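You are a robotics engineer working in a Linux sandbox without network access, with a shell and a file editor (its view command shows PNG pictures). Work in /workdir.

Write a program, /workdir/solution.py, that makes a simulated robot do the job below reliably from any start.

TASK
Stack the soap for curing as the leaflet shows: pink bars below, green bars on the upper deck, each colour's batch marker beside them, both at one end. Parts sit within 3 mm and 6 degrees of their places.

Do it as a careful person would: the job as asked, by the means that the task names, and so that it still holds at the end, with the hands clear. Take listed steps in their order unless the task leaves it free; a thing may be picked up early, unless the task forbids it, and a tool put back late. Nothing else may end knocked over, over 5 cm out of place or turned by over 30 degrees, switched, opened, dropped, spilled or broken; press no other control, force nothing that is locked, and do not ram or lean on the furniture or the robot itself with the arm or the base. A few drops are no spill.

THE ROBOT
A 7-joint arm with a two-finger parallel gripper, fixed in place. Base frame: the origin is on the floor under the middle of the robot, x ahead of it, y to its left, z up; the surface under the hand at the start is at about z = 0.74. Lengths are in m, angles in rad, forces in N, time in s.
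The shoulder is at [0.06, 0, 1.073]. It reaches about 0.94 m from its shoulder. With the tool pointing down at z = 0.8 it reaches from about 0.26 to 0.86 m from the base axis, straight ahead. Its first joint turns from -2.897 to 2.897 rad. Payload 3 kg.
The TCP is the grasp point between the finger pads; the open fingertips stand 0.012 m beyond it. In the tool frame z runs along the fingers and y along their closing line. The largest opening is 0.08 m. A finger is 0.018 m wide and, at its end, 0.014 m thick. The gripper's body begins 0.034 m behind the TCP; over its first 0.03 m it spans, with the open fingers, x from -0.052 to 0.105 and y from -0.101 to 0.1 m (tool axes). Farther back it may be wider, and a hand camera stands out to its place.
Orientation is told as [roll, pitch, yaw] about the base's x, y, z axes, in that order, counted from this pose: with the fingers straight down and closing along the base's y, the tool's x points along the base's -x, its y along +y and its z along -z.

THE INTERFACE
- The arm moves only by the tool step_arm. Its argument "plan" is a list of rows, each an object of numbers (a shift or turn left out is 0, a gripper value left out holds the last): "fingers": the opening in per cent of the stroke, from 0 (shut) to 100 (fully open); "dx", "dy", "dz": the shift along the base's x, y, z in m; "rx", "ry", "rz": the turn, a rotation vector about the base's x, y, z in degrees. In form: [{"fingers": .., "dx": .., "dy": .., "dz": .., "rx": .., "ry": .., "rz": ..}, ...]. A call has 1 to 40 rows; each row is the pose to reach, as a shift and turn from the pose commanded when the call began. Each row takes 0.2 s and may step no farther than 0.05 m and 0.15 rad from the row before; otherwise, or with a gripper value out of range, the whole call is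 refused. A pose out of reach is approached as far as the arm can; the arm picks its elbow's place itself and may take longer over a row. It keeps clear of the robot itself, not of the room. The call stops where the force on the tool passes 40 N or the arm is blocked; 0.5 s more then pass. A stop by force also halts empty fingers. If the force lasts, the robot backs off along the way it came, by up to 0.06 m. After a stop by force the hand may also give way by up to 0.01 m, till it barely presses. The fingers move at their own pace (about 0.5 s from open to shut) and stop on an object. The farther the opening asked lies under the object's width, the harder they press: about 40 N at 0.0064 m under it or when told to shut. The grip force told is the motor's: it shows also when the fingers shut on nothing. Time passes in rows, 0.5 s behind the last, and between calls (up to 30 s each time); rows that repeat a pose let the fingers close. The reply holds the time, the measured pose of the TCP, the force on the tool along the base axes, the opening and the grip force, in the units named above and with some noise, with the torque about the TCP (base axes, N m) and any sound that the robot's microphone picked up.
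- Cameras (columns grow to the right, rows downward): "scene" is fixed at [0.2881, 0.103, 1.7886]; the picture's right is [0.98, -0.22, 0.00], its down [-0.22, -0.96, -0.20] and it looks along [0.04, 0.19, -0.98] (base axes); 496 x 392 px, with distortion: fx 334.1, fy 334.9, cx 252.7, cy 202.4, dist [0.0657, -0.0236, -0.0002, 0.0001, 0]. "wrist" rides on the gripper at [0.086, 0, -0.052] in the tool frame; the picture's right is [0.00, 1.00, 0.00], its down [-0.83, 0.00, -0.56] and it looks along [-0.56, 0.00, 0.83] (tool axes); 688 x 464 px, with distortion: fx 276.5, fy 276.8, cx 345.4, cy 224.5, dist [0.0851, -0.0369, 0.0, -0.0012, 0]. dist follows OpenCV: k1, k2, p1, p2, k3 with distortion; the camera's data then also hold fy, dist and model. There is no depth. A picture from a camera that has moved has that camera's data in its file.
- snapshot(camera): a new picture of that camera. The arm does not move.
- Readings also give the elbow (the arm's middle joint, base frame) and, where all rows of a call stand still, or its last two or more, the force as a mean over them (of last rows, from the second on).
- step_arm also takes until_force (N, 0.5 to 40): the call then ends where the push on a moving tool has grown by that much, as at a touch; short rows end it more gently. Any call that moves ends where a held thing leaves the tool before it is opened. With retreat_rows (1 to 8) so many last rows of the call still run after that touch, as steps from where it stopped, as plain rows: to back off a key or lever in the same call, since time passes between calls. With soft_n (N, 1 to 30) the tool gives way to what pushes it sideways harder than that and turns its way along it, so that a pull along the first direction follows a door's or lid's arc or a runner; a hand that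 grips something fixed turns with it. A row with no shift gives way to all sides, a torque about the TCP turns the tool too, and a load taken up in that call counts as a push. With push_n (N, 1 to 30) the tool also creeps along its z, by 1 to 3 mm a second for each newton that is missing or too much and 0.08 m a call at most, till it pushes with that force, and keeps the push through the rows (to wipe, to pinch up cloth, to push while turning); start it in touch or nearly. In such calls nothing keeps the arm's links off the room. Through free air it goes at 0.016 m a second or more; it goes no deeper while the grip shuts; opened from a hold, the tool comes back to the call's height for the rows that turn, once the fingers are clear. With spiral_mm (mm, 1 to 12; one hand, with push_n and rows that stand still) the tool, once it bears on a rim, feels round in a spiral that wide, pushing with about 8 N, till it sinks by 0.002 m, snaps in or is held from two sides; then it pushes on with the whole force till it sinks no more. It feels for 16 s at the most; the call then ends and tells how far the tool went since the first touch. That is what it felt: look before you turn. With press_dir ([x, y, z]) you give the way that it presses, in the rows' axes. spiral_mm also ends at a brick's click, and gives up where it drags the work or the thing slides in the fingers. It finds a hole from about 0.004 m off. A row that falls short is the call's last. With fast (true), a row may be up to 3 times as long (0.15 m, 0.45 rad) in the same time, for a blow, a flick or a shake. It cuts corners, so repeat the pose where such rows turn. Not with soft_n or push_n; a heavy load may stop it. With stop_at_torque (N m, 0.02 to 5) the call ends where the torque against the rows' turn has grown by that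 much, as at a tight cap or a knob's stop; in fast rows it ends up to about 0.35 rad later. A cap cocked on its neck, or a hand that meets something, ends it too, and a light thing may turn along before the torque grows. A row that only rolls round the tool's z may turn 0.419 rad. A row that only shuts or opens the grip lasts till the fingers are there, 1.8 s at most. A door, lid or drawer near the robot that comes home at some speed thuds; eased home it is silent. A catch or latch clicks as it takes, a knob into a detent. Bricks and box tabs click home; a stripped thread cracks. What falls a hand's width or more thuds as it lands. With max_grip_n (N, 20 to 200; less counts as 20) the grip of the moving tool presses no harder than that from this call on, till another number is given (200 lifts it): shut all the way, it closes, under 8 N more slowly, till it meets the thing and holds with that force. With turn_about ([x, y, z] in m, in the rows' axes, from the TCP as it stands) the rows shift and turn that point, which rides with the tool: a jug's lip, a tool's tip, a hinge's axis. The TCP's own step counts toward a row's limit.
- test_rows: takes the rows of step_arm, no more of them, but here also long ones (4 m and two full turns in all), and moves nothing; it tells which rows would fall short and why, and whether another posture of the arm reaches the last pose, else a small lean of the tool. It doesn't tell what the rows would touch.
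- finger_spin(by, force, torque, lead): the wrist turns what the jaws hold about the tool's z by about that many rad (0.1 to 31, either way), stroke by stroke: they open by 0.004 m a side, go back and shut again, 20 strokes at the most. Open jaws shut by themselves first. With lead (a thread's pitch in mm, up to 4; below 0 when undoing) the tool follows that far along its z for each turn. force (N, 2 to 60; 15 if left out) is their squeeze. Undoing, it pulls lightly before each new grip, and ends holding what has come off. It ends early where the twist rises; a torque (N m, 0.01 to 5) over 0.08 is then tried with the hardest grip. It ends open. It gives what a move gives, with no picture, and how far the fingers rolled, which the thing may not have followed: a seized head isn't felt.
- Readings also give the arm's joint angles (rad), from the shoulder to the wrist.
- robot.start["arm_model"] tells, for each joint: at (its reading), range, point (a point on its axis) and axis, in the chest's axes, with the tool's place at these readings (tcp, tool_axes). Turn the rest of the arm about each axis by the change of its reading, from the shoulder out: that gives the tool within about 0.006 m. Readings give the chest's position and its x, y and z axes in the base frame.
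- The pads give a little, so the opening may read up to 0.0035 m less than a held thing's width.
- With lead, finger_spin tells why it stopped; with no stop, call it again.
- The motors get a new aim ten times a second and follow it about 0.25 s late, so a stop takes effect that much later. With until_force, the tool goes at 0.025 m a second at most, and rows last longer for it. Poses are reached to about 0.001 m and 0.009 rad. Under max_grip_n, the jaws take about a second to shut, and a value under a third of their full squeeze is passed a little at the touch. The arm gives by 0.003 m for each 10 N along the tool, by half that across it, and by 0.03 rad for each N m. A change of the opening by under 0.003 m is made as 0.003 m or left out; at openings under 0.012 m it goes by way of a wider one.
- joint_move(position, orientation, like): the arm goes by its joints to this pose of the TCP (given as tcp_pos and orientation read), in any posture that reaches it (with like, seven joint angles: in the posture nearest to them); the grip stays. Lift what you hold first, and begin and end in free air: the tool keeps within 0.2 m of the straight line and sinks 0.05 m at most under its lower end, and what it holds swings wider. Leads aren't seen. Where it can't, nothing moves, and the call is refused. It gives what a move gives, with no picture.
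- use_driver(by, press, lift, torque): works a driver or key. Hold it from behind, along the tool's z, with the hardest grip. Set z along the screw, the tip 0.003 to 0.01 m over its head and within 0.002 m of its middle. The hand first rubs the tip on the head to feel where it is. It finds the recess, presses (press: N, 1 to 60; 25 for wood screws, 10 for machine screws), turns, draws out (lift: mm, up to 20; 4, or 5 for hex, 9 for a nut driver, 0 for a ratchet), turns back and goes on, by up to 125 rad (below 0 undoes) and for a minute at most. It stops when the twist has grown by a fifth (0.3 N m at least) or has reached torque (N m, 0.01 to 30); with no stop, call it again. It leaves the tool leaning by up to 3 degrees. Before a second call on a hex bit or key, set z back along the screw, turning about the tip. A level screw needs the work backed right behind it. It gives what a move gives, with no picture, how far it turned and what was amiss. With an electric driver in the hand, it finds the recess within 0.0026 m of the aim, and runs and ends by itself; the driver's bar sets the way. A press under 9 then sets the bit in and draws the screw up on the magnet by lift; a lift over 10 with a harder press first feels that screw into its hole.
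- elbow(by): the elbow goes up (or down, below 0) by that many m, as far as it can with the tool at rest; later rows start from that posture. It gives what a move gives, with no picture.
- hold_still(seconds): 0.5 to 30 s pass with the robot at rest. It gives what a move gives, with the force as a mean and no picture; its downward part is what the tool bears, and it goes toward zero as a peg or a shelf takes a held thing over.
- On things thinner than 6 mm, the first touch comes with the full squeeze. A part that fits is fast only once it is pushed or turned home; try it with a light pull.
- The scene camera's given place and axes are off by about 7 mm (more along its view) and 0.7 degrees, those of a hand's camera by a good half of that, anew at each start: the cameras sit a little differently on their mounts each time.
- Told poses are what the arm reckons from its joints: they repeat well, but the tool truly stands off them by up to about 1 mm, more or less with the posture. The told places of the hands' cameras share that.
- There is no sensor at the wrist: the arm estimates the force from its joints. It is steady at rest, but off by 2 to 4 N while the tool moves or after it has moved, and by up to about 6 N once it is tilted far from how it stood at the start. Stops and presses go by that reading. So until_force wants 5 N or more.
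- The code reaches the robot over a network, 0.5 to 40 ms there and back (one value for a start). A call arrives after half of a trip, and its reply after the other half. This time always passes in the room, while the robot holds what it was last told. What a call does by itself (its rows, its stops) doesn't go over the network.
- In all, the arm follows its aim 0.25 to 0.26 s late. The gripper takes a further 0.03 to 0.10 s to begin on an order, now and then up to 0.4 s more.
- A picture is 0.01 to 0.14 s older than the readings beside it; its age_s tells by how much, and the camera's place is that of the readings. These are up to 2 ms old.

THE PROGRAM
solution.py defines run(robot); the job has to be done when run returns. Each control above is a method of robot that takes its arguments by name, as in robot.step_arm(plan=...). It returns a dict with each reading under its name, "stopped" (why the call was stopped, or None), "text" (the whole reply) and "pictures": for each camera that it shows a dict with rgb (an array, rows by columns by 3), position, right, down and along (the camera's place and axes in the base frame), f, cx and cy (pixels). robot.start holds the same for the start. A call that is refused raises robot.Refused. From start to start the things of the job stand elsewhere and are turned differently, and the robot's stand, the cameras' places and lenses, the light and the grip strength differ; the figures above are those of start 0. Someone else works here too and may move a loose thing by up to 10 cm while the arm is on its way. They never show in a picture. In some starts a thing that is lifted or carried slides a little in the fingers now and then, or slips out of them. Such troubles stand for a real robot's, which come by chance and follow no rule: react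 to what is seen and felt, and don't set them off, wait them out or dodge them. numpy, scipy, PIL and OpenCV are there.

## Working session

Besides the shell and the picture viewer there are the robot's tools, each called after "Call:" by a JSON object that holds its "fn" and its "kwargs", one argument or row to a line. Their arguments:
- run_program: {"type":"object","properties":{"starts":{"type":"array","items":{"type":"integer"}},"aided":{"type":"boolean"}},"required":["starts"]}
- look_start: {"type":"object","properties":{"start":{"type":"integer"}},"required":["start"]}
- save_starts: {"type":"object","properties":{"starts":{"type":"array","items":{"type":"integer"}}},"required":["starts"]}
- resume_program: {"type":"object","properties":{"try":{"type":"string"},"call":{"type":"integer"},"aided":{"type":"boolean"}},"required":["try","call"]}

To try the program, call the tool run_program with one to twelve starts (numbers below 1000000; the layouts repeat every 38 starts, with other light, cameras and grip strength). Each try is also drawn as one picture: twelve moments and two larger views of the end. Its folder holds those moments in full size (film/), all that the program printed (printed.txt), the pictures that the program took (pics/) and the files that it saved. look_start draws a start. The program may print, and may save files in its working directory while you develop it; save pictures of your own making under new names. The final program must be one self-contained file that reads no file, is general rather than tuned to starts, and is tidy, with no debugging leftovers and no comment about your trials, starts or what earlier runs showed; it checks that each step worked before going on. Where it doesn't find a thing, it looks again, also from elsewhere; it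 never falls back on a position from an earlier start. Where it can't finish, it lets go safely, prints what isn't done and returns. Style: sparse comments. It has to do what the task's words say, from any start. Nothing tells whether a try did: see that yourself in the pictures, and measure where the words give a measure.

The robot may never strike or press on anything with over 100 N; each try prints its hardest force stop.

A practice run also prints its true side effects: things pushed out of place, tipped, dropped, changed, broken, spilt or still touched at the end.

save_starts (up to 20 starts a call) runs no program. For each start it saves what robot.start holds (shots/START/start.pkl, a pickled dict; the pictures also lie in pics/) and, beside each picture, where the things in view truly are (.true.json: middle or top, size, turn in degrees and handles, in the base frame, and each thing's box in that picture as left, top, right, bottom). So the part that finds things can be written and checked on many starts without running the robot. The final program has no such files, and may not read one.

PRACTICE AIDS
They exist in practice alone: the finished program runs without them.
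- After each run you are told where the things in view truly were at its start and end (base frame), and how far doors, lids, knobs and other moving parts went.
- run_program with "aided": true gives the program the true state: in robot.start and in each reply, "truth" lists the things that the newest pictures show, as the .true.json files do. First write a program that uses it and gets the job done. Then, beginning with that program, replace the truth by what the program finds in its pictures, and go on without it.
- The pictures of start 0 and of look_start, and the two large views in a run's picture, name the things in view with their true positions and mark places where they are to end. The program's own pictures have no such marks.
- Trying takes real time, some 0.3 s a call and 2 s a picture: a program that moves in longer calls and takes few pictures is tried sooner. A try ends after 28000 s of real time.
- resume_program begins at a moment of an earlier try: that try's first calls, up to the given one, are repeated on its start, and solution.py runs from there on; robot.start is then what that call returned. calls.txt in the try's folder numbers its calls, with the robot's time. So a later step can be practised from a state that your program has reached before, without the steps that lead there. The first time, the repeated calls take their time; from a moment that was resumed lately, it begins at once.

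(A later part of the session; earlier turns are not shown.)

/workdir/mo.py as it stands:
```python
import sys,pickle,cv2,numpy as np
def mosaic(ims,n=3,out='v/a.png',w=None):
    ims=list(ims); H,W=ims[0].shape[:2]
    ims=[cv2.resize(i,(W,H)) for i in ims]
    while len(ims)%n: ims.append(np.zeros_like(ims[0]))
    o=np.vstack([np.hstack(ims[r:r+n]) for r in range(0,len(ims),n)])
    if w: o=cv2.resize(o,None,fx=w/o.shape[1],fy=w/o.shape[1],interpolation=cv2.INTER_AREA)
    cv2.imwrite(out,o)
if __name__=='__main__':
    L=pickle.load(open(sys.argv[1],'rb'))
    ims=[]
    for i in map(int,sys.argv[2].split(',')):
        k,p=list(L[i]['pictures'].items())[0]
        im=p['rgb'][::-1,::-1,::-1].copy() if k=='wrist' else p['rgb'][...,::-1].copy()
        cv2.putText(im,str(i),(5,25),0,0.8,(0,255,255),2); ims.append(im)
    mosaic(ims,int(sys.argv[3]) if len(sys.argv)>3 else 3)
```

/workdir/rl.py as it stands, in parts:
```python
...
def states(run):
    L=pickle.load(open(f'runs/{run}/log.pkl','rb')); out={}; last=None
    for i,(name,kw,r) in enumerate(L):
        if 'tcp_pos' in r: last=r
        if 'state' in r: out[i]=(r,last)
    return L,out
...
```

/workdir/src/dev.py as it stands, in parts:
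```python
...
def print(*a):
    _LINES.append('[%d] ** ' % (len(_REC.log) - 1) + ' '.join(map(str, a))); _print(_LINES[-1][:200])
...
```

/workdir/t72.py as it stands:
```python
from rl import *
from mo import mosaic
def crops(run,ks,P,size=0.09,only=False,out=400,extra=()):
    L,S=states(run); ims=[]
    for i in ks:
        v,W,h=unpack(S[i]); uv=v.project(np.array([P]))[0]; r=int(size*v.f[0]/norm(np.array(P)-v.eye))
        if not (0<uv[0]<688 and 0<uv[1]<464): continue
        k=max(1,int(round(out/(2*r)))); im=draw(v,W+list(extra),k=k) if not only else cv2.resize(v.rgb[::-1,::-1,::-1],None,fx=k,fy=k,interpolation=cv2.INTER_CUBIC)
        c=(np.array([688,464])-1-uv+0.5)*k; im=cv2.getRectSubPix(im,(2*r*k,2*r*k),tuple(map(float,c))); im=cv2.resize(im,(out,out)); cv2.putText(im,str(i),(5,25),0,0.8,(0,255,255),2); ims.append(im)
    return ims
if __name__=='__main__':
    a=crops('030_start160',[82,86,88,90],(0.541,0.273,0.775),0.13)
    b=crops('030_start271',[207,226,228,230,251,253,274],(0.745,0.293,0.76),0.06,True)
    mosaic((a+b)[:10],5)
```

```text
[736] ** DROP pink bar row 12 of 20 [0.394 0.434 0.844]
[737] ** STOP the held thing left the tool
[737] ** Setback: the pink bar slipped out.
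[843] ** DROP pink marker row 1 of 15 [0.414 0.559 0.835]
[844] ** STOP the held thing left the tool
[844] ** Setback: the pink marker slipped out.
[896] ** DROP pink marker row 6 of 20 [0.656 0.278 0.823]
[897] ** STOP the held thing left the tool
[897] ** Setback: the pink marker slipped out.
[931] ** DROP pink marker row 1 of 18 [0.647 0.299 0.852]
[932] ** STOP the held thing left the tool
[932] ** Setback: the pink marker slipped out.
[1069] ** DROP deck row 4 of 16 [0.418 0.231 0.84 ]
[1070] ** STOP the held thing left the tool
[1070] ** Setback: the deck slipped out.
[1094] ** DROP deck row 3 of 14 [0.413 0.226 0.92 ]
[1095] ** STOP the held thing left the tool
[1095] ** Setback: the deck slipped out.
[1130] ** DROP green marker row 8 of 15 [0.657 0.156 0.934]
[1131] ** STOP the held thing left the tool
[1131] ** Setback: the green marker slipped out.
[1201] ** DROP green bar row 11 of 20 [0.379 0.29  0.933]
[1202] ** STOP the held thing left the tool
[1202] ** Setback: the green bar slipped out.
[1276] ** DROP green bar row 7 of 20 [0.496 0.105 0.816]
[1277] ** STOP the held thing left the tool
[1277] ** Setback: the green bar slipped out.
[1413] ** Not finished: there is no room or reach for moving the green marker.
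1414 calls, 417 pictures, 7636 s, cpu 802 s

start 167: the program ran to its end; ended at 2692 s after 977 calls; force stops 0; side effects: none; picture: runs/031_start167/film.png
truly, at the start (base frame, m): rack base middle [0.399, 0.495, 0.754], turned -45.0 degrees; upper deck middle [0.3, 0.378, 0.749], turned -45.0 degrees; rack post middle [0.295, 0.694, 0.804], turned 45.0 degrees; rack post middle [0.261, 0.728, 0.804], turned 45.0 degrees; rack post middle [0.616, 0.373, 0.804], turned 45.0 degrees; rack post middle [0.65, 0.339, 0.804], turned 45.0 degrees; pink soap bar middle [0.115, 0.497, 0.773], turned 24.0 degrees; pink soap bar middle [0.049, 0.605, 0.773], turned -121.0 degrees; pink soap bar middle [0.486, 0.167, 0.773], turned -147.0 degrees; pink soap bar middle [0.194, 0.651, 0.773], turned 46.0 degrees; pink soap bar middle [0.53, 0.312, 0.773], turned 27.0 degrees; pink soap bar middle [0.641, 0.225, 0.773], turned 160.0 degrees; pink batch marker middle [0.214, 0.807, 0.765], turned -74.0 degrees; green soap bar middle [0.094, 0.568, 0.773], turned 42.0 degrees; green soap bar middle [0.34, 0.202, 0.773], turned -39.0 degrees; green soap bar middle [0.553, 0.15, 0.773], turned -144.0 degrees
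truly, at the end (base frame, m): rack base middle [0.399, 0.495, 0.754], turned -45.0 degrees; upper deck middle [0.398, 0.495, 0.872], turned -45.0 degrees; rack post middle [0.316, 0.633, 0.815], turned 36.0 degrees; rack post middle [0.259, 0.577, 0.815], turned 33.0 degrees; rack post middle [0.481, 0.356, 0.815], turned 62.0 degrees; pink soap bar middle [0.416, 0.479, 0.793], turned 47.0 degrees; pink soap bar middle [0.35, 0.543, 0.793], turned -137.0 degrees; pink soap bar middle [0.48, 0.413, 0.793], turned -136.0 degrees; pink soap bar middle [0.381, 0.512, 0.793], turned 45.0 degrees; pink soap bar middle [0.317, 0.577, 0.793], turned 45.0 degrees; pink soap bar middle [0.448, 0.447, 0.793], turned -135.0 degrees; green soap bar middle [0.35, 0.543, 0.906], turned 43.0 degrees; green soap bar middle [0.316, 0.577, 0.906], turned -135.0 degrees; green soap bar middle [0.447, 0.446, 0.906], turned -135.0 degrees; green soap bar middle [0.416, 0.478, 0.906], turned -134.0 degrees; green soap bar middle [0.382, 0.512, 0.906], turned -135.0 degrees
[27] ** DROP pink marker row 15 of 20 [0.443 0.453 0.836]
[28] ** STOP the held thing left the tool
[28] ** Setback: the pink marker slipped out.
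[63] ** DROP pink marker row 6 of 16 [0.475 0.42  0.832]
[64] ** STOP the held thing left the tool
[64] ** Setback: the pink marker slipped out.
[180] ** DROP pink bar row 1 of 20 [0.504 0.305 0.847]
[181] ** STOP the held thing left the tool
[181] ** Setback: the pink bar slipped out.
[308] ** DROP green marker row 7 of 20 [0.648 0.309 0.824]
[309] ** STOP the held thing left the tool
[309] ** Setback: the green marker slipped out.
[394] ** STOP stopped in row 10: the held thing left the tool; the commanded pose is now the measured one
[394] ** Setback: the green bar slipped out.
[458] ** DROP green bar row 3 of 6 [0.337 0.333 0.79 ]
[459] ** STOP the held thing left the tool
[459] ** Setback: the green bar slipped out.
[522] ** STOP stopped in row 2: the held thing left the tool; the commanded pose is now the measured one
[522] ** Setback: the green bar slipped out.
[619] ** DROP green bar row 1 of 6 [0.336 0.332 0.79 ]
[620] ** STOP the held thing left the tool
[620] ** Setback: the green bar slipped out.
[655] ** Setback: the green bar isn't where it was.
[693] ** DROP green bar row 3 of 8 [0.336 0.331 0.791]
[694] ** STOP the held thing left the tool
[694] ** Setback: the green bar slipped out.
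[794] ** DROP green bar row 15 of 20 [0.392 0.379 0.97 ]
[795] ** STOP the held thing left the tool
[795] ** Setback: the green bar slipped out.
[850] ** STOP stopped in row 1: the held thing left the tool; the commanded pose is now the measured one
[850] ** Setback: the green bar slipped out.
[961] ** The stack is complete.
962 calls, 292 pictures, 5670 s, cpu 507 s

start 168: the program ran to its end; ended at 336 s after 202 calls; force stops 0; side effects: none; picture: runs/031_start168/film.png
truly, at the start (base frame, m): rack base middle [0.693, -0.047, 0.754], turned -93.0 degrees; upper deck middle [0.537, -0.052, 0.749], turned -85.0 degrees; rack post middle [0.749, 0.182, 0.804], turned 0.0 degrees; rack post middle [0.749, 0.23, 0.804], turned 0.0 degrees; rack post middle [0.749, -0.272, 0.804], turned 0.0 degrees; rack post middle [0.749, -0.32, 0.804], turned 0.0 degrees; pink soap bar middle [0.516, 0.158, 0.773], turned -2.0 degrees; pink soap bar middle [0.526, 0.291, 0.773], turned 13.0 degrees; pink soap bar middle [0.507, -0.343, 0.773], turned -4.0 degrees; pink soap bar middle [0.646, 0.231, 0.773], turned 9.0 degrees; pink soap bar middle [0.649, -0.259, 0.773], turned 3.0 degrees; pink soap bar middle [0.634, -0.387, 0.773], turned -17.0 degrees; pink batch marker middle [0.911, 0.229, 0.765], turned 150.0 degrees; green soap bar middle [0.539, 0.227, 0.773], turned 10.0 degrees; green soap bar middle [0.518, -0.286, 0.773], turned 1.0 degrees; green soap bar middle [0.482, -0.399, 0.773], turned -175.0 degrees
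truly, at the end (base frame, m): rack base middle [0.693, -0.047, 0.754], turned -93.0 degrees; upper deck middle [0.537, -0.052, 0.749], turned -85.0 degrees; rack post middle [0.562, 0.108, 0.806], turned -58.0 degrees; rack post middle [0.522, 0.105, 0.806], turned -10.0 degrees; rack post middle [0.749, -0.272, 0.804], turned 0.0 degrees; rack post middle [0.749, -0.32, 0.804], turned 0.0 degrees; pink soap bar middle [0.693, -0.071, 0.793], turned -2.0 degrees; pink soap bar middle [0.698, 0.021, 0.793], turned -2.0 degrees; pink soap bar middle [0.694, -0.024, 0.793], turned -3.0 degrees; pink soap bar middle [0.699, 0.068, 0.793], turned -2.0 degrees; pink soap bar middle [0.688, -0.163, 0.793], turned -3.0 degrees; pink soap bar middle [0.69, -0.116, 0.793], turned -3.0 degrees; pink batch marker middle [0.919, 0.208, 0.748], turned 110.0 degrees; green soap bar middle [0.539, 0.227, 0.773], turned 10.0 degrees; green soap bar middle [0.518, -0.286, 0.773], turned 1.0 degrees; green soap bar middle [0.482, -0.399, 0.773], turned -175.0 degrees
[122] ** Setback: the pink marker isn't where it was.
[143] ** Setback: the pink marker isn't where it was.
[181] ** Setback: the grip on the pink marker failed.
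[202] ** Not finished: there is no room or reach for moving the pink marker.
203 calls, 61 pictures, 842 s, cpu 84 s

start 169: the program did not end by itself; ended at 563 s after 231 calls; force stops 0; side effects: none; picture: runs/031_start169/film.png
truly, at the start (base frame, m): rack base middle [0.6, -0.01, 0.754], turned -97.0 degrees; upper deck middle [0.407, 0.0, 0.749], turned -89.0 degrees; rack post middle [0.649, 0.232, 0.804], turned 0.0 degrees; rack post middle [0.649, 0.28, 0.804], turned 0.0 degrees; rack post middle [0.649, -0.222, 0.804], turned 0.0 degrees; rack post middle [0.649, -0.27, 0.804], turned 0.0 degrees; pink soap bar middle [0.417, 0.249, 0.773], turned -8.0 degrees; pink soap bar middle [0.414, 0.325, 0.773], turned 12.0 degrees; pink soap bar middle [0.419, -0.262, 0.773], turned 9.0 degrees; pink soap bar middle [0.532, 0.281, 0.773], turned 9.0 degrees; pink soap bar middle [0.53, -0.224, 0.773], turned 4.0 degrees; pink soap bar middle [0.573, -0.344, 0.773], turned 113.0 degrees; pink batch marker middle [0.669, 0.357, 0.765], turned -40.0 degrees; green soap bar middle [0.337, 0.236, 0.773], turned -86.0 degrees; green soap bar middle [0.421, -0.213, 0.773], turned 1.0 degrees; green soap bar middle [0.387, -0.342, 0.773], turned 64.0 degrees
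truly, at the end (base frame, m): rack base middle [0.6, -0.01, 0.754], turned -97.0 degrees; upper deck middle [0.407, 0.0, 0.749], turned -89.0 degrees; rack post middle [0.649, 0.232, 0.804], turned 0.0 degrees; rack post middle [0.649, 0.28, 0.804], turned 0.0 degrees; rack post middle [0.649, -0.222, 0.804], turned 0.0 degrees; rack post middle [0.649, -0.27, 0.804], turned 0.0 degrees; pink soap bar middle [0.417, 0.249, 0.773], turned -8.0 degrees; pink soap bar middle [0.414, 0.325, 0.773], turned 12.0 degrees; pink soap bar middle [0.741, -0.311, 0.773], turned 0.0 degrees; pink soap bar middle [0.532, 0.281, 0.773], turned 9.0 degrees; pink soap bar middle [0.586, -0.124, 0.793], turned -7.0 degrees; pink soap bar middle [0.573, -0.344, 0.773], turned 113.0 degrees; pink batch marker middle [0.502, 0.009, 0.748], turned -180.0 degrees; green soap bar middle [0.337, 0.236, 0.773], turned -86.0 degrees; green soap bar middle [0.802, 0.329, 0.773], turned -45.0 degrees; green soap bar middle [0.387, -0.342, 0.773], turned 64.0 degrees
[29] ** DROP pink marker row 7 of 10 [ 0.58  -0.166  0.833]
[30] ** STOP the held thing left the tool
[30] ** Setback: the pink marker slipped out.
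[69] ** DROP pink marker row 7 of 18 [ 0.511 -0.096  0.832]
[70] ** STOP the held thing left the tool
[70] ** Setback: the pink marker slipped out.
[193] ** DROP pink marker row 1 of 20 [0.501 0.031 0.828]
[194] ** STOP the held thing left the tool
[194] ** Setback: the pink marker slipped out.

start 170: the program ran to its end; ended at 942 s after 434 calls; force stops 0; side effects: none; picture: runs/031_start170/film.png
truly, at the start (base frame, m): rack base middle [0.567, -0.098, 0.754], turned -92.0 degrees; upper deck middle [0.365, -0.107, 0.749], turned -87.0 degrees; rack post middle [0.599, 0.132, 0.804], turned 0.0 degrees; rack post middle [0.599, 0.18, 0.804], turned 0.0 degrees; rack post middle [0.599, -0.322, 0.804], turned 0.0 degrees; rack post middle [0.599, -0.37, 0.804], turned 0.0 degrees; pink soap bar middle [0.343, 0.111, 0.773], turned 168.0 degrees; pink soap bar middle [0.348, 0.25, 0.773], turned 42.0 degrees; pink soap bar middle [0.373, -0.387, 0.773], turned -21.0 degrees; pink soap bar middle [0.513, 0.191, 0.773], turned -2.0 degrees; pink soap bar middle [0.508, -0.327, 0.773], turned -1.0 degrees; pink soap bar middle [0.498, -0.429, 0.773], turned 4.0 degrees; pink batch marker middle [0.597, 0.265, 0.765], turned 114.0 degrees; green soap bar middle [0.355, 0.168, 0.773], turned -3.0 degrees; green soap bar middle [0.358, -0.328, 0.773], turned 4.0 degrees; green soap bar middle [0.393, -0.446, 0.773], turned 0.0 degrees
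truly, at the end (base frame, m): rack base middle [0.567, -0.098, 0.754], turned -92.0 degrees; upper deck middle [0.567, -0.099, 0.872], turned -92.0 degrees; rack post middle [0.531, 0.059, 0.815], turned 25.0 degrees; rack post middle [0.611, 0.058, 0.815], turned -46.0 degrees; rack post middle [0.523, -0.254, 0.815], turned -9.0 degrees; pink soap bar middle [0.567, -0.122, 0.793], turned 179.0 degrees; pink soap bar middle [0.565, -0.215, 0.793], turned -1.0 degrees; pink soap bar middle [0.565, -0.168, 0.793], turned -1.0 degrees; pink soap bar middle [0.57, -0.031, 0.793], turned -2.0 degrees; pink soap bar middle [0.57, 0.016, 0.793], turned -2.0 degrees; pink soap bar middle [0.567, -0.076, 0.793], turned -2.0 degrees; green soap bar middle [0.567, -0.124, 0.906], turned -2.0 degrees; green soap bar middle [0.564, -0.216, 0.906], turned -2.0 degrees; green soap bar middle [0.565, -0.168, 0.906], turned -2.0 degrees; green soap bar middle [0.569, -0.031, 0.906], turned 0.0 degrees; green soap bar middle [0.568, -0.077, 0.906], turned 178.0 degrees
[30] ** DROP pink marker row 7 of 10 [ 0.551 -0.256  0.844]
[31] ** STOP the held thing left the tool
[31] ** Setback: the pink marker slipped out.
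[70] ** DROP pink marker row 8 of 20 [0.522 0.012 0.819]
[71] ** STOP the held thing left the tool
[71] ** Setback: the pink marker slipped out.
[193] ** DROP pink bar row 1 of 20 [ 0.373 -0.386  0.896]
[194] ** STOP the held thing left the tool
[194] ** Setback: the pink bar slipped out.
[428] ** The stack is complete.
429 calls, 115 pictures, 2084 s, cpu 205 s

start 171: the program ran to its end; ended at 2322 s after 665 calls; force stops 0; side effects: cs post2 on the floor; picture: runs/031_start171/film.png
truly, at the start (base frame, m): rack base middle [0.476, 0.429, 0.754], turned -50.0 degrees; upper deck middle [0.358, 0.31, 0.749], turned -48.0 degrees; rack post middle [0.366, 0.623, 0.804], turned 45.0 degrees; rack post middle [0.332, 0.657, 0.804], turned 45.0 degrees; rack post middle [0.687, 0.302, 0.804], turned 45.0 degrees; rack post middle [0.721, 0.268, 0.804], turned 45.0 degrees; pink soap bar middle [0.211, 0.464, 0.773], turned 46.0 degrees; pink soap bar middle [0.086, 0.503, 0.773], turned -141.0 degrees; pink soap bar middle [0.566, 0.083, 0.773], turned 53.0 degrees; pink soap bar middle [0.252, 0.578, 0.773], turned 50.0 degrees; pink soap bar middle [0.618, 0.241, 0.773], turned 39.0 degrees; pink soap bar middle [0.72, 0.157, 0.773], turned -79.0 degrees; pink batch marker middle [0.335, 0.741, 0.765], turned -31.0 degrees; green soap bar middle [0.154, 0.482, 0.773], turned 29.0 degrees; green soap bar middle [0.522, 0.121, 0.773], turned 56.0 degrees; green soap bar middle [0.65, 0.084, 0.773], turned 38.0 degrees
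truly, at the end (base frame, m): rack base middle [0.476, 0.429, 0.754], turned -50.0 degrees; upper deck middle [0.358, 0.309, 0.749], turned -47.0 degrees; rack post middle [0.298, 0.69, 0.804], turned 54.0 degrees; rack post middle [0.252, 0.424, 0.806], turned 33.0 degrees; rack post middle [1.038, -0.05, 0.009], turned 32.0 degrees; rack post middle [0.531, 0.261, 0.749], turned 42.0 degrees; pink soap bar middle [0.211, 0.464, 0.773], turned 46.0 degrees; pink soap bar middle [0.07, 0.522, 0.773], turned -141.0 degrees; pink soap bar middle [0.545, 0.054, 0.773], turned 44.0 degrees; pink soap bar middle [0.266, 0.62, 0.773], turned 50.0 degrees; pink soap bar middle [0.56, 0.199, 0.763], turned -4.0 degrees; pink soap bar middle [0.72, 0.157, 0.773], turned -79.0 degrees; pink batch marker middle [0.561, 0.327, 0.774], turned 41.0 degrees; green soap bar middle [0.127, 0.488, 0.773], turned 45.0 degrees; green soap bar middle [0.475, 0.123, 0.773], turned -1.0 degrees; green soap bar middle [0.65, 0.084, 0.773], turned 38.0 degrees
[27] ** DROP pink marker row 5 of 8 [0.576 0.307 0.838]
[28] ** STOP the held thing left the tool
[28] ** Setback: the pink marker slipped out.
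[206] ** DROP post row 8 of 20 [0.414 0.302 0.882]
[207] ** STOP the held thing left the tool
[207] ** Setback: the post slipped out.
[509] ** STOP stopped in row 12: the held thing left the tool; the commanded pose is now the measured one
[509] ** Setback: the pink bar slipped out.
[604] ** DROP post row 5 of 10 [0.755 0.232 0.883]
[605] ** STOP the held thing left the tool
[605] ** Setback: the post slipped out.
[659] ** Not finished: can't find the post.
660 calls, 194 pictures, 9531 s, cpu 3511 s

start 191: the program ran to its end; ended at 3054 s after 1388 calls; force stops 2, the hardest at 40 N; side effects: none; picture: runs/031_start191/film.png
truly, at the start (base frame, m): rack base middle [0.493, 0.373, 0.754], turned -50.0 degrees; upper deck middle [0.383, 0.249, 0.749], turned -42.0 degrees; rack post middle [0.366, 0.552, 0.804], turned 45.0 degrees; rack post middle [0.332, 0.586, 0.804], turned 45.0 degrees; rack post middle [0.687, 0.231, 0.804], turned 45.0 degrees; rack post middle [0.721, 0.197, 0.804], turned 45.0 degrees; pink soap bar middle [0.181, 0.359, 0.773], turned -136.0 degrees; pink soap bar middle [0.117, 0.481, 0.773], turned 47.0 degrees; pink soap bar middle [0.543, 0.02, 0.773], turned 47.0 degrees; pink soap bar middle [0.248, 0.502, 0.773], turned 47.0 degrees; pink soap bar middle [0.616, 0.172, 0.773], turned 46.0 degrees; pink soap bar middle [0.685, 0.051, 0.773], turned 38.0 degrees; pink batch marker middle [0.37, 0.671, 0.765], turned -16.0 degrees; green soap bar middle [0.138, 0.407, 0.773], turned 49.0 degrees; green soap bar middle [0.492, 0.059, 0.773], turned 44.0 degrees; green soap bar middle [0.59, -0.031, 0.773], turned 26.0 degrees
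truly, at the end (base frame, m): rack base middle [0.493, 0.373, 0.754], turned -50.0 degrees; upper deck middle [0.493, 0.373, 0.872], turned -50.0 degrees; rack post middle [0.624, 0.278, 0.815], turned 54.0 degrees; rack post middle [0.562, 0.227, 0.815], turned 71.0 degrees; pink soap bar middle [0.509, 0.358, 0.793], turned -141.0 degrees; pink soap bar middle [0.538, 0.322, 0.793], turned 39.0 degrees; pink soap bar middle [0.567, 0.283, 0.793], turned 39.0 degrees; pink batch marker middle [0.592, 0.252, 0.78], turned -141.0 degrees; green soap bar middle [0.479, 0.391, 0.906], turned -140.0 degrees; green soap bar middle [0.566, 0.284, 0.906], turned 40.0 degrees; green soap bar middle [0.451, 0.426, 0.906], turned 40.0 degrees; green soap bar middle [0.42, 0.463, 0.906], turned 40.0 degrees; green batch marker middle [0.819, 0.192, 0.748], turned -71.0 degrees; curing leaflet middle [0.657, 0.485, 0.873], turned -48.0 degrees
slipped out.
[457] ** DROP pink marker row 7 of 20 [0.318 0.57  0.813]
[458] ** STOP the held thing left the tool
[458] ** Setback: the pink marker slipped out.
[631] ** DROP pink marker row 13 of 20 [0.677 0.142 0.878]
[632] ** STOP the held thing left the tool
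[632] ** Setback: the pink marker slipped out.
[670] ** DROP green bar row 1 of 10 [0.64  0.096 0.816]
[671] ** STOP dev
[671] ** Setback: the arm doesn't get there: dev.
[729] ** DROP pink marker row 1 of 10 [0.685 0.114 0.82 ]
[730] ** STOP the held thing left the tool
[730] ** Setback: the pink marker slipped out.
[791] ** DROP pink marker row 15 of 20 [0.629 0.074 0.802]
[792] ** STOP the held thing left the tool
[792] ** Setback: the pink marker slipped out.
[832] ** DROP pink marker row 6 of 20 [0.65  0.088 0.786]
[833] ** STOP the held thing left the tool
[833] ** Setback: the pink marker slipped out.
[968] ** DROP deck row 3 of 16 [0.378 0.267 0.851]
[969] ** STOP the held thing left the tool
[969] ** Setback: the deck slipped out.
[995] ** DROP deck row 8 of 16 [0.43  0.322 0.919]
[996] ** STOP the held thing left the tool
[996] ** Setback: the deck slipped out.
[1034] ** DROP green marker row 5 of 20 [0.775 0.22  0.811]
[1035] ** STOP the held thing left the tool
[1035] ** Setback: the green marker slipped out.
[1107] ** DROP green bar row 9 of 11 [0.448 0.427 0.958]
[1108] ** STOP the held thing left the tool
[1108] ** Setback: the green bar slipped out.
[1116] ** STOP stopped in row 15: the force on the tool passed its limit at 40 N (the readings are from after the stop); the commanded pose is now the measured one
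[1116] ** Setback: the arm stopped: stopped in row 15: the force on the tool passed its limit at 40 N (the readings are from after the stop); the commanded pose is now the measured one.
[1124] ** STOP stopped in row 15: the force on the tool passed its limit at 40 N (the readings are from after the stop); the commanded pose is now the measured one
[1124] ** Setback: the arm stopped: stopped in row 15: the force on the tool passed its limit at 40 N (the readings are from after the stop); the commanded pose is now the measured one.
[1174] ** DROP green bar row 7 of 20 [0.318 0.34  0.828]
[1175] ** STOP the held thing left the tool
[1175] ** Setback: the green bar slipped out.
[1295] ** Setback: the hand met something on its way down behind the green marker.
[1356] ** Not finished: there is no room or reach for moving the green marker.
1357 calls, 382 pictures, 6696 s, cpu 890 s

start 192: the program did not end by itself; ended at 1387 s after 563 calls; force stops 0; side effects: none; picture: runs/031_start192/film.png
truly, at the start (base frame, m): rack base middle [0.511, 0.44, 0.754], turned -49.0 degrees; upper deck middle [0.369, 0.309, 0.749], turned -43.0 degrees; rack post middle [0.366, 0.623, 0.804], turned 45.0 degrees; rack post middle [0.332, 0.657, 0.804], turned 45.0 degrees; rack post middle [0.687, 0.302, 0.804], turned 45.0 degrees; rack post middle [0.721, 0.268, 0.804], turned 45.0 degrees; pink soap bar middle [0.21, 0.446, 0.773], turned 47.0 degrees; pink soap bar middle [0.092, 0.519, 0.773], turned 25.0 degrees; pink soap bar middle [0.556, 0.104, 0.773], turned 46.0 degrees; pink soap bar middle [0.242, 0.566, 0.773], turned 50.0 degrees; pink soap bar middle [0.602, 0.228, 0.773], turned 36.0 degrees; pink soap bar middle [0.7, 0.174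, 0.773], turned 42.0 degrees; pink batch marker middle [0.392, 0.701, 0.765], turned 131.0 degrees; green soap bar middle [0.166, 0.487, 0.773], turned 40.0 degrees; green soap bar middle [0.487, 0.125, 0.773], turned 31.0 degrees; green soap bar middle [0.612, 0.071, 0.773], turned -109.0 degrees
truly, at the end (base frame, m): rack base middle [0.511, 0.44, 0.754], turned -49.0 degrees; upper deck middle [0.369, 0.309, 0.749], turned -43.0 degrees; rack post middle [0.366, 0.623, 0.804], turned 45.0 degrees; rack post middle [0.332, 0.657, 0.804], turned 45.0 degrees; rack post middle [0.457, 0.173, 0.806], turned 59.0 degrees; rack post middle [0.484, 0.202, 0.806], turned 39.0 degrees; pink soap bar middle [0.21, 0.446, 0.773], turned 47.0 degrees; pink soap bar middle [0.587, 0.353, 0.793], turned 41.0 degrees; pink soap bar middle [0.556, 0.104, 0.773], turned 46.0 degrees; pink soap bar middle [0.242, 0.566, 0.773], turned 50.0 degrees; pink soap bar middle [0.527, 0.422, 0.793], turned 41.0 degrees; pink soap bar middle [0.892, 0.345, 0.773], turned -135.0 degrees; pink batch marker middle [0.533, 0.276, 0.752], turned -169.0 degrees; green soap bar middle [0.166, 0.487, 0.773], turned 40.0 degrees; green soap bar middle [0.487, 0.125, 0.773], turned 31.0 degrees; green soap bar middle [0.612, 0.071, 0.773], turned -109.0 degrees
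[28] ** DROP pink marker row 15 of 20 [0.436 0.38  0.81 ]
[29] ** STOP the held thing left the tool
[29] ** Setback: the pink marker slipped out.
[132] ** DROP pink bar row 6 of 16 [0.477 0.296 0.843]
[133] ** STOP the held thing left the tool
[133] ** Setback: the pink bar slipped out.
[221] ** DROP pink marker row 6 of 20 [0.668 0.177 0.795]
[222] ** STOP the held thing left the tool
[222] ** Setback: the pink marker slipped out.
[302] ** DROP pink marker row 5 of 20 [0.669 0.178 0.795]
[303] ** STOP the held thing left the tool
[303] ** Setback: the pink marker slipped out.
[343] ** DROP pink marker row 1 of 8 [0.648 0.182 0.788]
[344] ** STOP the held thing left the tool
[344] ** Setback: the pink marker slipped out.
[407] ** DROP pink marker row 10 of 20 [0.597 0.232 0.821]
[408] ** STOP the held thing left the tool
[408] ** Setback: the pink marker slipped out.
[488] ** DROP pink marker row 3 of 20 [0.67  0.177 0.797]
[489] ** STOP the held thing left the tool
[489] ** Setback: the pink marker slipped out.
[528] ** DROP pink marker row 7 of 20 [0.519 0.292 0.848]
[529] ** STOP the held thing left the tool
[529] ** Setback: the pink marker slipped out.

start 193: the program ran to its end; ended at 5597 s after 2456 calls; force stops 0; side effects: none; picture: runs/031_start193/film.png
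truly, at the start (base frame, m): rack base middle [0.492, 0.443, 0.754], turned -45.0 degrees; upper deck middle [0.398, 0.318, 0.749], turned -44.0 degrees; rack post middle [0.401, 0.658, 0.804], turned 45.0 degrees; rack post middle [0.367, 0.692, 0.804], turned 45.0 degrees; rack post middle [0.722, 0.337, 0.804], turned 45.0 degrees; rack post middle [0.756, 0.303, 0.804], turned 45.0 degrees; pink soap bar middle [0.231, 0.458, 0.773], turned 49.0 degrees; pink soap bar middle [0.148, 0.564, 0.773], turned 13.0 degrees; pink soap bar middle [0.585, 0.135, 0.773], turned 36.0 degrees; pink soap bar middle [0.286, 0.599, 0.773], turned 45.0 degrees; pink soap bar middle [0.66, 0.282, 0.773], turned 41.0 degrees; pink soap bar middle [0.721, 0.168, 0.773], turned 47.0 degrees; pink batch marker middle [0.438, 0.773, 0.765], turned -67.0 degrees; green soap bar middle [0.179, 0.497, 0.773], turned 47.0 degrees; green soap bar middle [0.552, 0.172, 0.773], turned 46.0 degrees; green soap bar middle [0.624, 0.09, 0.773], turned 59.0 degrees
truly, at the end (base frame, m): rack base middle [0.491, 0.442, 0.754], turned -46.0 degrees; upper deck middle [0.397, 0.319, 0.749], turned -44.0 degrees; rack post middle [0.401, 0.658, 0.804], turned 45.0 degrees; rack post middle [0.481, 0.18, 0.806], turned -32.0 degrees; rack post middle [0.722, 0.337, 0.804], turned 45.0 degrees; rack post middle [0.756, 0.303, 0.804], turned 45.0 degrees; pink soap bar middle [0.509, 0.425, 0.793], turned 45.0 degrees; pink soap bar middle [0.444, 0.491, 0.793], turned 45.0 degrees; pink soap bar middle [0.475, 0.459, 0.793], turned 44.0 degrees; pink soap bar middle [0.54, 0.393, 0.793], turned 44.0 degrees; pink soap bar middle [0.573, 0.359, 0.793], turned 45.0 degrees; pink soap bar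 middle [0.411, 0.525, 0.793], turned 44.0 degrees; pink batch marker middle [0.6, 0.329, 0.78], turned 41.0 degrees; green soap bar middle [0.179, 0.497, 0.773], turned 47.0 degrees; green soap bar middle [0.552, 0.172, 0.773], turned 46.0 degrees; green soap bar middle [0.624, 0.09, 0.773], turned 59.0 degrees
ck: the pink marker slipped out.
solution.py:1979: RuntimeWarning: invalid value encountered in arccos
  log("pushed", thing, stopped=bool(stopped), way=1000 * move.way, at=1000 * thing.centre, lean=np.arccos(-T[2, 2]) / DEG)
[281] ** Setback: something new is in the way.
[302] ** Setback: something new is in the way.
[342] ** Setback: something new is in the way.
[364] ** Setback: something new is in the way.
[427] ** Setback: something new is in the way.
[448] ** Setback: something new is in the way.
[489] ** Setback: something new is in the way.
[509] ** Setback: something new is in the way.
[572] ** Setback: something new is in the way.
[593] ** Setback: something new is in the way.
[633] ** Setback: something new is in the way.
[655] ** Setback: something new is in the way.
[696] ** Setback: something new is in the way.
[716] ** Setback: something new is in the way.
[757] ** Setback: something new is in the way.
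[778] ** Setback: something new is in the way.
[819] ** Setback: something new is in the way.
[839] ** Setback: something new is in the way.
[880] ** Setback: something new is in the way.
[900] ** Setback: something new is in the way.
[942] ** Setback: something new is in the way.
[964] ** Setback: something new is in the way.
[1006] ** Setback: something new is in the way.
[1027] ** Setback: something new is in the way.
[1068] ** Setback: something new is in the way.
[1089] ** Setback: something new is in the way.
[1129] ** Setback: something new is in the way.
[1151] ** Setback: something new is in the way.
[1192] ** Setback: something new is in the way.
[1212] ** Setback: something new is in the way.
[1253] ** Setback: something new is in the way.
[1274] ** Setback: something new is in the way.
[1337] ** Setback: something new is in the way.
[1358] ** Setback: something new is in the way.
[1420] ** Setback: something new is in the way.
[1441] ** Setback: something new is in the way.
[1482] ** Setback: something new is in the way.
[1502] ** Setback: something new is in the way.
[1919] ** Setback: something new is in the way.
[1941] ** Setback: something new is in the way.
[1982] ** Setback: something new is in the way.
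[2002] ** Setback: something new is in the way.
[2043] ** Setback: something new is in the way.
[2063] ** Setback: something new is in the way.
[2105] ** Setback: something new is in the way.
[2125] ** Setback: something new is in the way.
[2454] ** Not finished: too many setbacks.
2455 calls, 788 pictures, 9260 s, cpu 1334 s

start 194: the program ran to its end; ended at 1750 s after 841 calls; force stops 0; side effects: cs marker1 on the floor; picture: runs/031_start194/film.png
truly, at the start (base frame, m): rack base middle [0.564, -0.034, 0.754], turned -92.0 degrees; upper deck middle [0.354, -0.053, 0.749], turned -94.0 degrees; rack post middle [0.599, 0.182, 0.804], turned 0.0 degrees; rack post middle [0.599, 0.23, 0.804], turned 0.0 degrees; rack post middle [0.599, -0.272, 0.804], turned 0.0 degrees; rack post middle [0.599, -0.32, 0.804], turned 0.0 degrees; pink soap bar middle [0.377, 0.162, 0.773], turned 5.0 degrees; pink soap bar middle [0.356, 0.31, 0.773], turned -1.0 degrees; pink soap bar middle [0.348, -0.317, 0.773], turned -8.0 degrees; pink soap bar middle [0.503, 0.233, 0.773], turned -2.0 degrees; pink soap bar middle [0.487, -0.249, 0.773], turned -18.0 degrees; pink soap bar middle [0.485, -0.4, 0.773], turned -1.0 degrees; pink batch marker middle [0.764, 0.284, 0.765], turned 90.0 degrees; green soap bar middle [0.396, 0.227, 0.773], turned 15.0 degrees; green soap bar middle [0.359, -0.267, 0.773], turned -4.0 degrees; green soap bar middle [0.339, -0.398, 0.773], turned 39.0 degrees
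truly, at the end (base frame, m): rack base middle [0.564, -0.034, 0.754], turned -92.0 degrees; upper deck middle [0.549, -0.033, 0.861], turned 88.0 degrees; rack post middle [0.613, 0.121, 0.816], turned -53.0 degrees; rack post middle [0.52, 0.124, 0.816], turned -10.0 degrees; rack post middle [0.511, -0.19, 0.816], turned 8.0 degrees; rack post middle [0.603, -0.193, 0.816], turned -11.0 degrees; pink soap bar middle [0.561, -0.104, 0.793], turned -2.0 degrees; pink soap bar middle [0.564, -0.056, 0.793], turned -1.0 degrees; pink soap bar middle [0.566, 0.08, 0.793], turned -2.0 degrees; pink soap bar middle [0.565, 0.034, 0.793], turned 0.0 degrees; pink soap bar middle [0.56, -0.151, 0.793], turned -2.0 degrees; pink soap bar middle [0.565, -0.012, 0.793], turned -2.0 degrees; pink batch marker middle [0.56, -0.191, 0.78], turned 0.0 degrees; green soap bar middle [0.396, 0.227, 0.773], turned 15.0 degrees; green soap bar middle [0.359, -0.267, 0.773], turned -4.0 degrees; green soap bar middle [0.339, -0.398, 0.773], turned 39.0 degrees
[29] ** DROP pink marker row 8 of 12 [ 0.56  -0.192  0.838]
[30] ** STOP the held thing left the tool
[30] ** Setback: the pink marker slipped out.
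[214] ** DROP pink marker row 2 of 6 [0.737 0.254 0.789]
[215] ** STOP the held thing left the tool
[215] ** Setback: the pink marker slipped out.
[256] ** DROP pink marker row 2 of 6 [0.738 0.253 0.79 ]
[257] ** STOP the held thing left the tool
[257] ** Setback: the pink marker slipped out.
[323] ** Setback: the arm doesn't get there: no free way.
[324] ** DROP pink marker row 7 of 18 [0.513 0.224 0.981]
[325] ** STOP the held thing left the tool
[325] ** Setback: the pink marker slipped out.
[389] ** DROP pink marker row 1 of 20 [0.499 0.278 0.818]
[390] ** STOP the held thing left the tool
[390] ** Setback: the pink marker slipped out.
[513] ** DROP pink bar row 3 of 6 [ 0.564 -0.012  0.858]
[514] ** STOP the held thing left the tool
[514] ** Setback: the pink bar slipped out.
[616] ** STOP stopped in row 6: the held thing left the tool; the commanded pose is now the measured one
[616] ** Setback: the deck slipped out.
[645] ** DROP deck row 10 of 15 [ 0.564 -0.035  0.922]
[646] ** STOP the held thing left the tool
[646] ** Setback: the deck slipped out.
[670] ** DROP deck row 1 of 14 [ 0.44  -0.034  0.863]
[671] ** STOP the held thing left the tool
[671] ** Setback: the deck slipped out.
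[697] ** Setback: the deck has turned in the fingers.
[730] ** Setback: the deck has turned in the fingers.
[751] ** Setback: the deck isn't where it was.
[752] ** DROP green marker row 5 of 17 [0.509 0.128 1.011]
[753] ** STOP the held thing left the tool
[753] ** Setback: the green marker slipped out.
[823] ** Not finished: can't find the green marker.
824 calls, 245 pictures, 4150 s, cpu 508 s
```

```bash
cd /workdir; sed -i 's/^DROP = .*/DROP = {}/' src/dev.py; sh build.sh; cat rec.out | tail -1; grep False rec.txt | cut -c1-190; ls runs/031_start169 runs/031_start192; tail -5 runs/031_start169/printed.txt; tail -3 runs/031_start169/calls.txt | cut -c1-200; du -sh runs; df -h . | tail -1
```

```text
{'bar': Counter({True: 115, False: 8}), 'marker': Counter({True: 33, False: 27}), 'deck': Counter({True: 17, False: 7}), 'post': Counter({True: 52, False: 8})}
bar 82 False L19 g at [-199  -16   45] z=[ 0.2 -0.2  0.9] 0mv 9s FAIL green bar
marker 2 False L3 g at [323 142   9] z=[-1.  -0.  -0.1] 6mv 37s gB gB gB gB gB gB4 FAIL green marker
marker 4 False L18 g at [188 -11  25] z=[0. 0. 1.] 0mv 3s gM10/60,60 !Setback: the arm doesn't get t gM10/60,60 !Setback: the arm doesn't get t gM10/60,60 !Setback: the arm doesn't get t gM1
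marker 7 False L11 g at [208   1  22] z=[ 0.9  0.2 -0.5] 6mv 28s gB gB gB gB gB gB FAIL green marker
bar 108 False L17 p at [ 94 -31  56] z=[0.4 0.  0.9] 1mv 240s STIRpB42(148s) FAIL TIME
marker 9 False L17 p at [190 -55  36] z=[ 0.9 -0.3 -0.2] 1mv 240s pB>table(230s) FAIL TIME
marker 14 False L16 p at [ 127 -169   21] z=[ 0.8 -0.5  0.3] 1mv 240s P>deck(221s) FAIL TIME
marker 19 False L7 p at [-215   66   22] z=[ 0. -1.  0.] 7mv 240s P>deck(46s) P>deck(42s) pB(75s) gB>table(43s) pM10/25,65>holder pB(9s) pB FAIL TIME
marker 21 False L15 p at [-115   34    9] z=[ 1.  -0.  -0.1] 2mv 240s pB(95s) pB(78s) FAIL TIME
marker 23 False L13 p at [-193  -36   22] z=[ 0. -1.  0.] 1mv 240s pB4>table(148s) FAIL TIME
marker 26 False L8 g at [219 -22   9] z=[-1.  -0.  -0.1] 6mv 125s gB(12s) gB(14s) gB(19s) gB(29s) gB(15s) gB5/15,15(13s) FAIL green marker
marker 25 False L1 g at [184 -30  17] z=[ 0.7 -0.5  0.5] 5mv 240s gB(51s) gB(33s) gB(35s) gB(64s) gB(38s) FAIL TIME
marker 27 False L13 p at [-309  -48    9] z=[ 1.  -0.  -0.1] 3mv 240s gB4>table(94s) P>deck(19s) gB9/30,30>table(26s) FAIL TIME
marker 29 False L0 p at [-191 -112    9] z=[ 1.   0.  -0.1] 11mv 240s PUSHpM21~21/0 PUSHpM21~21/0 PUSHpM21~21/0(8s) PUSHpM21~21/0(16s) PUSHpM21~21/0 PUSHpM21~21/0(21s) PUSHpM21~21/0(34s) PUS
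marker 30 False L3 p at [132  80  19] z=[ 0.8  0.  -0.6] 1mv 240s pB4>table(196s) FAIL TIME
marker 32 False L1 g at [181 -35  20] z=[0.8 0.  0.6] 13mv 240s PUSHgM56~56/0(11s) PUSHgM56~56/0(10s) PUSHgM56~56/0(11s) PUSHgM56~56/0(11s) PUSHgM56~56/0(12s) PUSHgM56~56/0 PUSHgM56~56/0 PUS
marker 33 False L7 p at [-204   -6   19] z=[-0.8 -0.  -0.6] 2mv 240s P>deck(102s) P>deck(99s) FAIL TIME
marker 37 False L13 g at [234  79  24] z=[-0.6  0.  -0.8] 7mv 240s gB(34s) gB(26s) gB(25s) gB(42s) gB4(39s) gB5/15,15(15s) STIRgM126~126/0(28s) FAIL TIME
marker 39 False L9 p at [-332   79    9] z=[ 1.  -0.  -0.1] 25mv 240s PUSHpM35~35/0(10s) PUSHpM35~35/0(9s) PUSHpM35~35/0(11s) PUSHpM35~35/0(12s) PUSHpM35~35/0(11s) PUSHpM35~35/0(11s) PUSHpM3
marker 43 False L12 p at [-174   49    9] z=[ 1.  -0.  -0.1] 6mv 141s pB pB(13s) pB(17s) pB(30s) pB4(20s) pB5(25s) FAIL pink marker
marker 45 False L10 g at [188 -33   9] z=[-1.  -0.  -0.1] 6mv 180s gB(9s) gB(16s) gB(19s) gB(19s) gB(37s) gB5(26s) FAIL green marker
marker 44 False L1 p at [ 5 25 37] z=[ 1.   0.  -0.1] 3mv 240s pB(16s) PUSHpM21(22s) P>deck(160s) FAIL TIME
marker 47 False L14 g at [219 -22   9] z=[-1.  -0.  -0.1] 7mv 166s gB(8s) gB(11s) gB gB(14s) gB gB5/15,15 STIRgM21~17/16(18s) FAIL green marker
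marker 49 False L6 p at [-172 -129   25] z=[-0.7  0.6 -0.3] 6mv 240s pB5>table(50s) PUSHpM126~126/16 pB4(41s) STIRgB133~121/90(104s) gB10/15,75>table gB11/45,45>table FAIL TIME
marker 50 False L15 p at [-55 -22  53] z=[ 0.  0. -1.] 3mv 240s pB(26s) pB(55s) gB4>table(94s) FAIL TIME
marker 51 False L18 g at [220 -11  15] z=[ 0.9 -0.4  0. ] 7mv 240s PUSHgM77~73/26(15s) gB(20s) gB(18s) gB(32s) gB(67s) gB(43s) gB4(32s) FAIL TIME
marker 52 False L11 g at [284  89   9] z=[ 1.  -0.  -0.1] 3mv 240s gB(85s) gB(59s) gB(80s) FAIL TIME
marker 56 False L14 p at [-175   76    9] z=[ 1.   0.  -0.1] 6mv 93s pB(11s) pB(12s) pB(10s) pB(14s) pB4(14s) pB5 FAIL pink marker
marker 59 False L11 p at [171 -64  25] z=[ 0. -0. -1.] 4mv 240s PUSHpM105(14s) pB(88s) pB(62s) pB(62s) FAIL TIME
deck 1 False L10 w at [ -10 -147    9] z=[-0. -0. -1.] 1mv 240s STIRgB56~24/5(142s) FAIL TIME
deck 7 False L12 w at [   3 -224    9] z=[-0. -0. -1.] 0mv 131s FAIL deck
deck 11 False L2 w at [  -6 -129    9] z=[-0. -0. -1.] 1mv 240s STIRgB21~18/0(199s) FAIL TIME
deck 13 False L17 w at [  -2 -160    9] z=[-0. -0. -1.] 1mv 240s STIRgB42(219s) FAIL TIME
deck 14 False L16 w at [  -4 -204    9] z=[ 0.  0. -1.] 0mv 240s FAIL TIME
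deck 15 False L13 w at [  14 -195    9] z=[ 0. -0. -1.] 0mv 240s FAIL TIME
deck 16 False L11 w at [  30 -134   43] z=[ 0.2  0.  -1. ] 1mv 240s STIRgB56(193s) FAIL TIME
post 6 False L10 b at [-223   70   29] z=[-1.  -0.   0.2] 4mv 107s P(11s) PUSHbP119~116/23(13s) P(17s) P(18s) FAIL post
post 8 False L6 b at [180  93   9] z=[-1. -0.  0.] 31mv 238s PUSHbP63~63/0(9s) PUSHbP63~63/0 PUSHbP63~63/0 PUSHbP63~63/0 PUSHbP63~63/0 PUSHbP63~63/0 PUSHbP63~63/0 PUSHbP63~63/0 FAIL LOOP
post 25 False L3 b at [132  53   9] z=[-1. -0.  0.] 2mv 59s P P(20s) FAIL post
post 21 False L15 b at [192 -80   9] z=[-1. -0.  0.] 25mv 240s PUSHbP63~63/0 PUSHbP63~63/0(15s) PUSHbP63~63/0(17s) PUSHbP63~63/0(16s) PUSHbP63~63/0(12s) PUSHbP63~63/0 PUSHbP63~63/0 PUSHbP63~
post 29 False L1 b at [116  47   9] z=[-1. -0.  0.] 2mv 68s P(14s) P(22s) FAIL post
post 33 False L8 b at [209  22  25] z=[-1.  0.  0.] 9mv 240s PUSHbP105~103/4(26s) PUSHbP84~80/5(21s) PUSHbP63~63/0(16s) PUSHbP63~63/0(11s) PUSHbP63~63/0(14s) PUSHbP63~63/0(11s) PUSHbP63~63/0
post 49 False L7 b at [-90  78   9] z=[-1.  0. -0.] 9mv 240s pB5>table(14s) pB>table(13s) P>deck(9s) PUSHbP161~79/0(8s) gB>table(62s) PUSHbP98~50/0(15s) pB(22s) pB(61s) FAIL TIME
post 56 False L14 b at [226  96   9] z=[-1. -0. -0.] 4mv 148s P(12s) P(19s) STIRbP42~20/0(44s) STIRbP21(36s) FAIL post
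bar 50 False L15 g at [-133   57   28] z=[-0.9  0.   0.5] 1mv 14s gB5/15,15 FAIL green bar
bar 77 False L15 g at [-94  63  46] z=[ 0.8 -0.5  0.4] 1mv 7s gB5/15,15 FAIL green bar
bar 82 False L19 g at [-199  -16   45] z=[ 0.2 -0.2  0.9] 0mv 12s FAIL green bar
bar 93 False L19 g at [-185   59   52] z=[ 0.6  0.7 -0.5] 3mv 56s gB(9s) gB(14s) gB5/15,15(14s) FAIL green bar
bar 96 False L14 g at [118  57  49] z=[0.6 0.1 0.8] 2mv 52s gB(21s) gB5/15,15(12s) FAIL green bar
bar 108 False L17 p at [ 94 -31  56] z=[0.4 0.  0.9] 1mv 240s STIRpB42(221s) FAIL TIME
runs/031_start169:
calls.txt
film
film.png
pics
printed.txt
solution.py

runs/031_start192:
calls.txt
film
film.png
pics
printed.txt
solution.py
[70] ** STOP the held thing left the tool
[70] ** Setback: the pink marker slipped out.
[193] ** DROP pink marker row 1 of 20 [0.501 0.031 0.828]
[194] ** STOP the held thing left the tool
[194] ** Setback: the pink marker slipped out.
229 559.2 s snapshot
230 562.6 s step_arm
231 562.6 s snapshot
9.5G	runs
/dev/vda        252G   12G   70G  15% /
```

```bash
cd /workdir; export OMP_NUM_THREADS=1 OPENBLAS_NUM_THREADS=1; dmesg 2>/dev/null | tail -3; free -m | head -2; grep -v 'stock\|offer' runs/031_start168/log.txt | grep -v 'down\|travel\|load\|bar' | cut -c1-170 | head -40; grep 'stock pink marker\|offer pink marker' runs/031_start168/log.txt | head; python - <<'EOF'
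from t72 import *
L,S=states('031_start168'); print([k for k in S if k>115])
a=crops('031_start168',[k for k in S if k in (7,9,11) or k>=122],(0.912,0.225,0.765),0.05,out=330)
mosaic(a[:12],6)
EOF
```

```text
               total        used        free      shared  buff/cache   available
Mem:            3984         362        3533          13         332        3622
[32] locate base kept=0.66 best=0.70 moved=0.3mm/0.0°
[48] locate base kept=0.66 best=0.67 moved=0.5mm/0.1°
[63] locate base kept=0.71 best=0.72 moved=0.1mm/0.0°
[76] locate base kept=0.64 best=0.61 moved=0.2mm/0.0°
[89] locate base kept=0.73 best=0.71 moved=0.1mm/0.0°
[101] locate base kept=0.75 best=0.80 moved=0.4mm/0.0°
[106] MOVE post cost=0.08 to=deck
[109] locate post kept=0.62 best=0.82 moved=0.5mm/2.0°
[111] grip post width=17.50 off=(0.4 -0.7 0.1) r=(0.1 -0.3 -0.0) lean=0.00 at=(0.0 0.0 95.0)
[115] locate deck kept=0.71 best=0.73 moved=0.2mm/0.1°
[120] put post sup=0.83 d=(0.4 -0.3 0.0) r=(0.0 0.0 5.3)
[120] MOVE post cost=0.00 to=deck
[122] ** Setback: the pink marker isn't where it was.
[140] MOVE post cost=0.00 to=deck
[143] ** Setback: the pink marker isn't where it was.
[161] MOVE post cost=0.00 to=deck
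[164] locate post kept=0.82 best=0.80 moved=0.3mm/3.8°
[166] grip post width=17.50 off=(-0.0 0.2 -0.2) r=(-0.1 0.0 0.1) lean=0.00 at=(0.0 0.0 95.0)
[170] locate deck kept=0.69 best=0.69 moved=0.5mm/0.1°
[175] put post sup=0.76 d=(-0.1 0.4 0.0) r=(0.0 0.0 3.2)
[175] MOVE pink marker cost=15.12 to=deck
[177] locate pink marker kept=0.73 best=0.73 moved=1.4mm/1.9°
[179] grip pink marker width=0.00 off=(0.1 0.0 0.1) r=(0.0 -0.2 -0.3) lean=33.93 at=(0.0 11.0 43.0)
[181] ** Setback: the grip on the pink marker failed.
[202] examined pink marker n=1 at=(918.4 207.8 748.3) z=(-1.0 0.0 -0.1)
[202] ** Not finished: there is no room or reach for moving the pink marker.
[140] stock pink marker sup=0.67 fill=0.64 seen=3.48 moved=0.3mm/0.1°
[161] stock pink marker sup=0.65 fill=0.62 seen=3.50 moved=0.2mm/0.3°
[200] stock pink marker sup=0.05 fill=0.15 seen=3.51 moved=2.1mm/0.6°
[200] offer pink marker at=(918.7 207.9 748.3) z=(-1.0 0.0 -0.1) score=0.71 sup=0.71 fill=0.76 seen=3.00
[200] offer pink marker at=(898.4 201.3 748.3) z=(-1.0 0.0 -0.1) score=0.54 sup=0.49 fill=0.66 seen=3.00
[200] offer pink marker at=(898.2 205.0 765.5) z=(0.0 0.0 -1.0) score=0.53 sup=0.24 fill=0.64 seen=3.00
[200] offer pink marker at=(785.8 -205.0 765.5) z=(0.0 0.0 -1.0) score=0.49 sup=0.03 fill=0.47 seen=4.93
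[200] offer pink marker at=(785.8 -179.7 765.5) z=(0.0 0.0 -1.0) score=0.47 sup=0.05 fill=0.45 seen=4.81
[202] offer pink marker at=(918.4 207.8 748.3) z=(-1.0 0.0 -0.1) score=0.71 sup=0.71 fill=0.76 seen=3.93
[202] offer pink marker at=(899.3 200.7 748.3) z=(-1.0 0.0 -0.1) score=0.54 sup=0.52 fill=0.66 seen=3.96
[120, 122, 125, 127, 129, 131, 134, 136, 138, 140, 143, 146, 148, 150, 152, 155, 157, 159, 161, 164, 170, 175, 177, 184, 186, 188, 190, 193, 195, 198, 200, 202]
```

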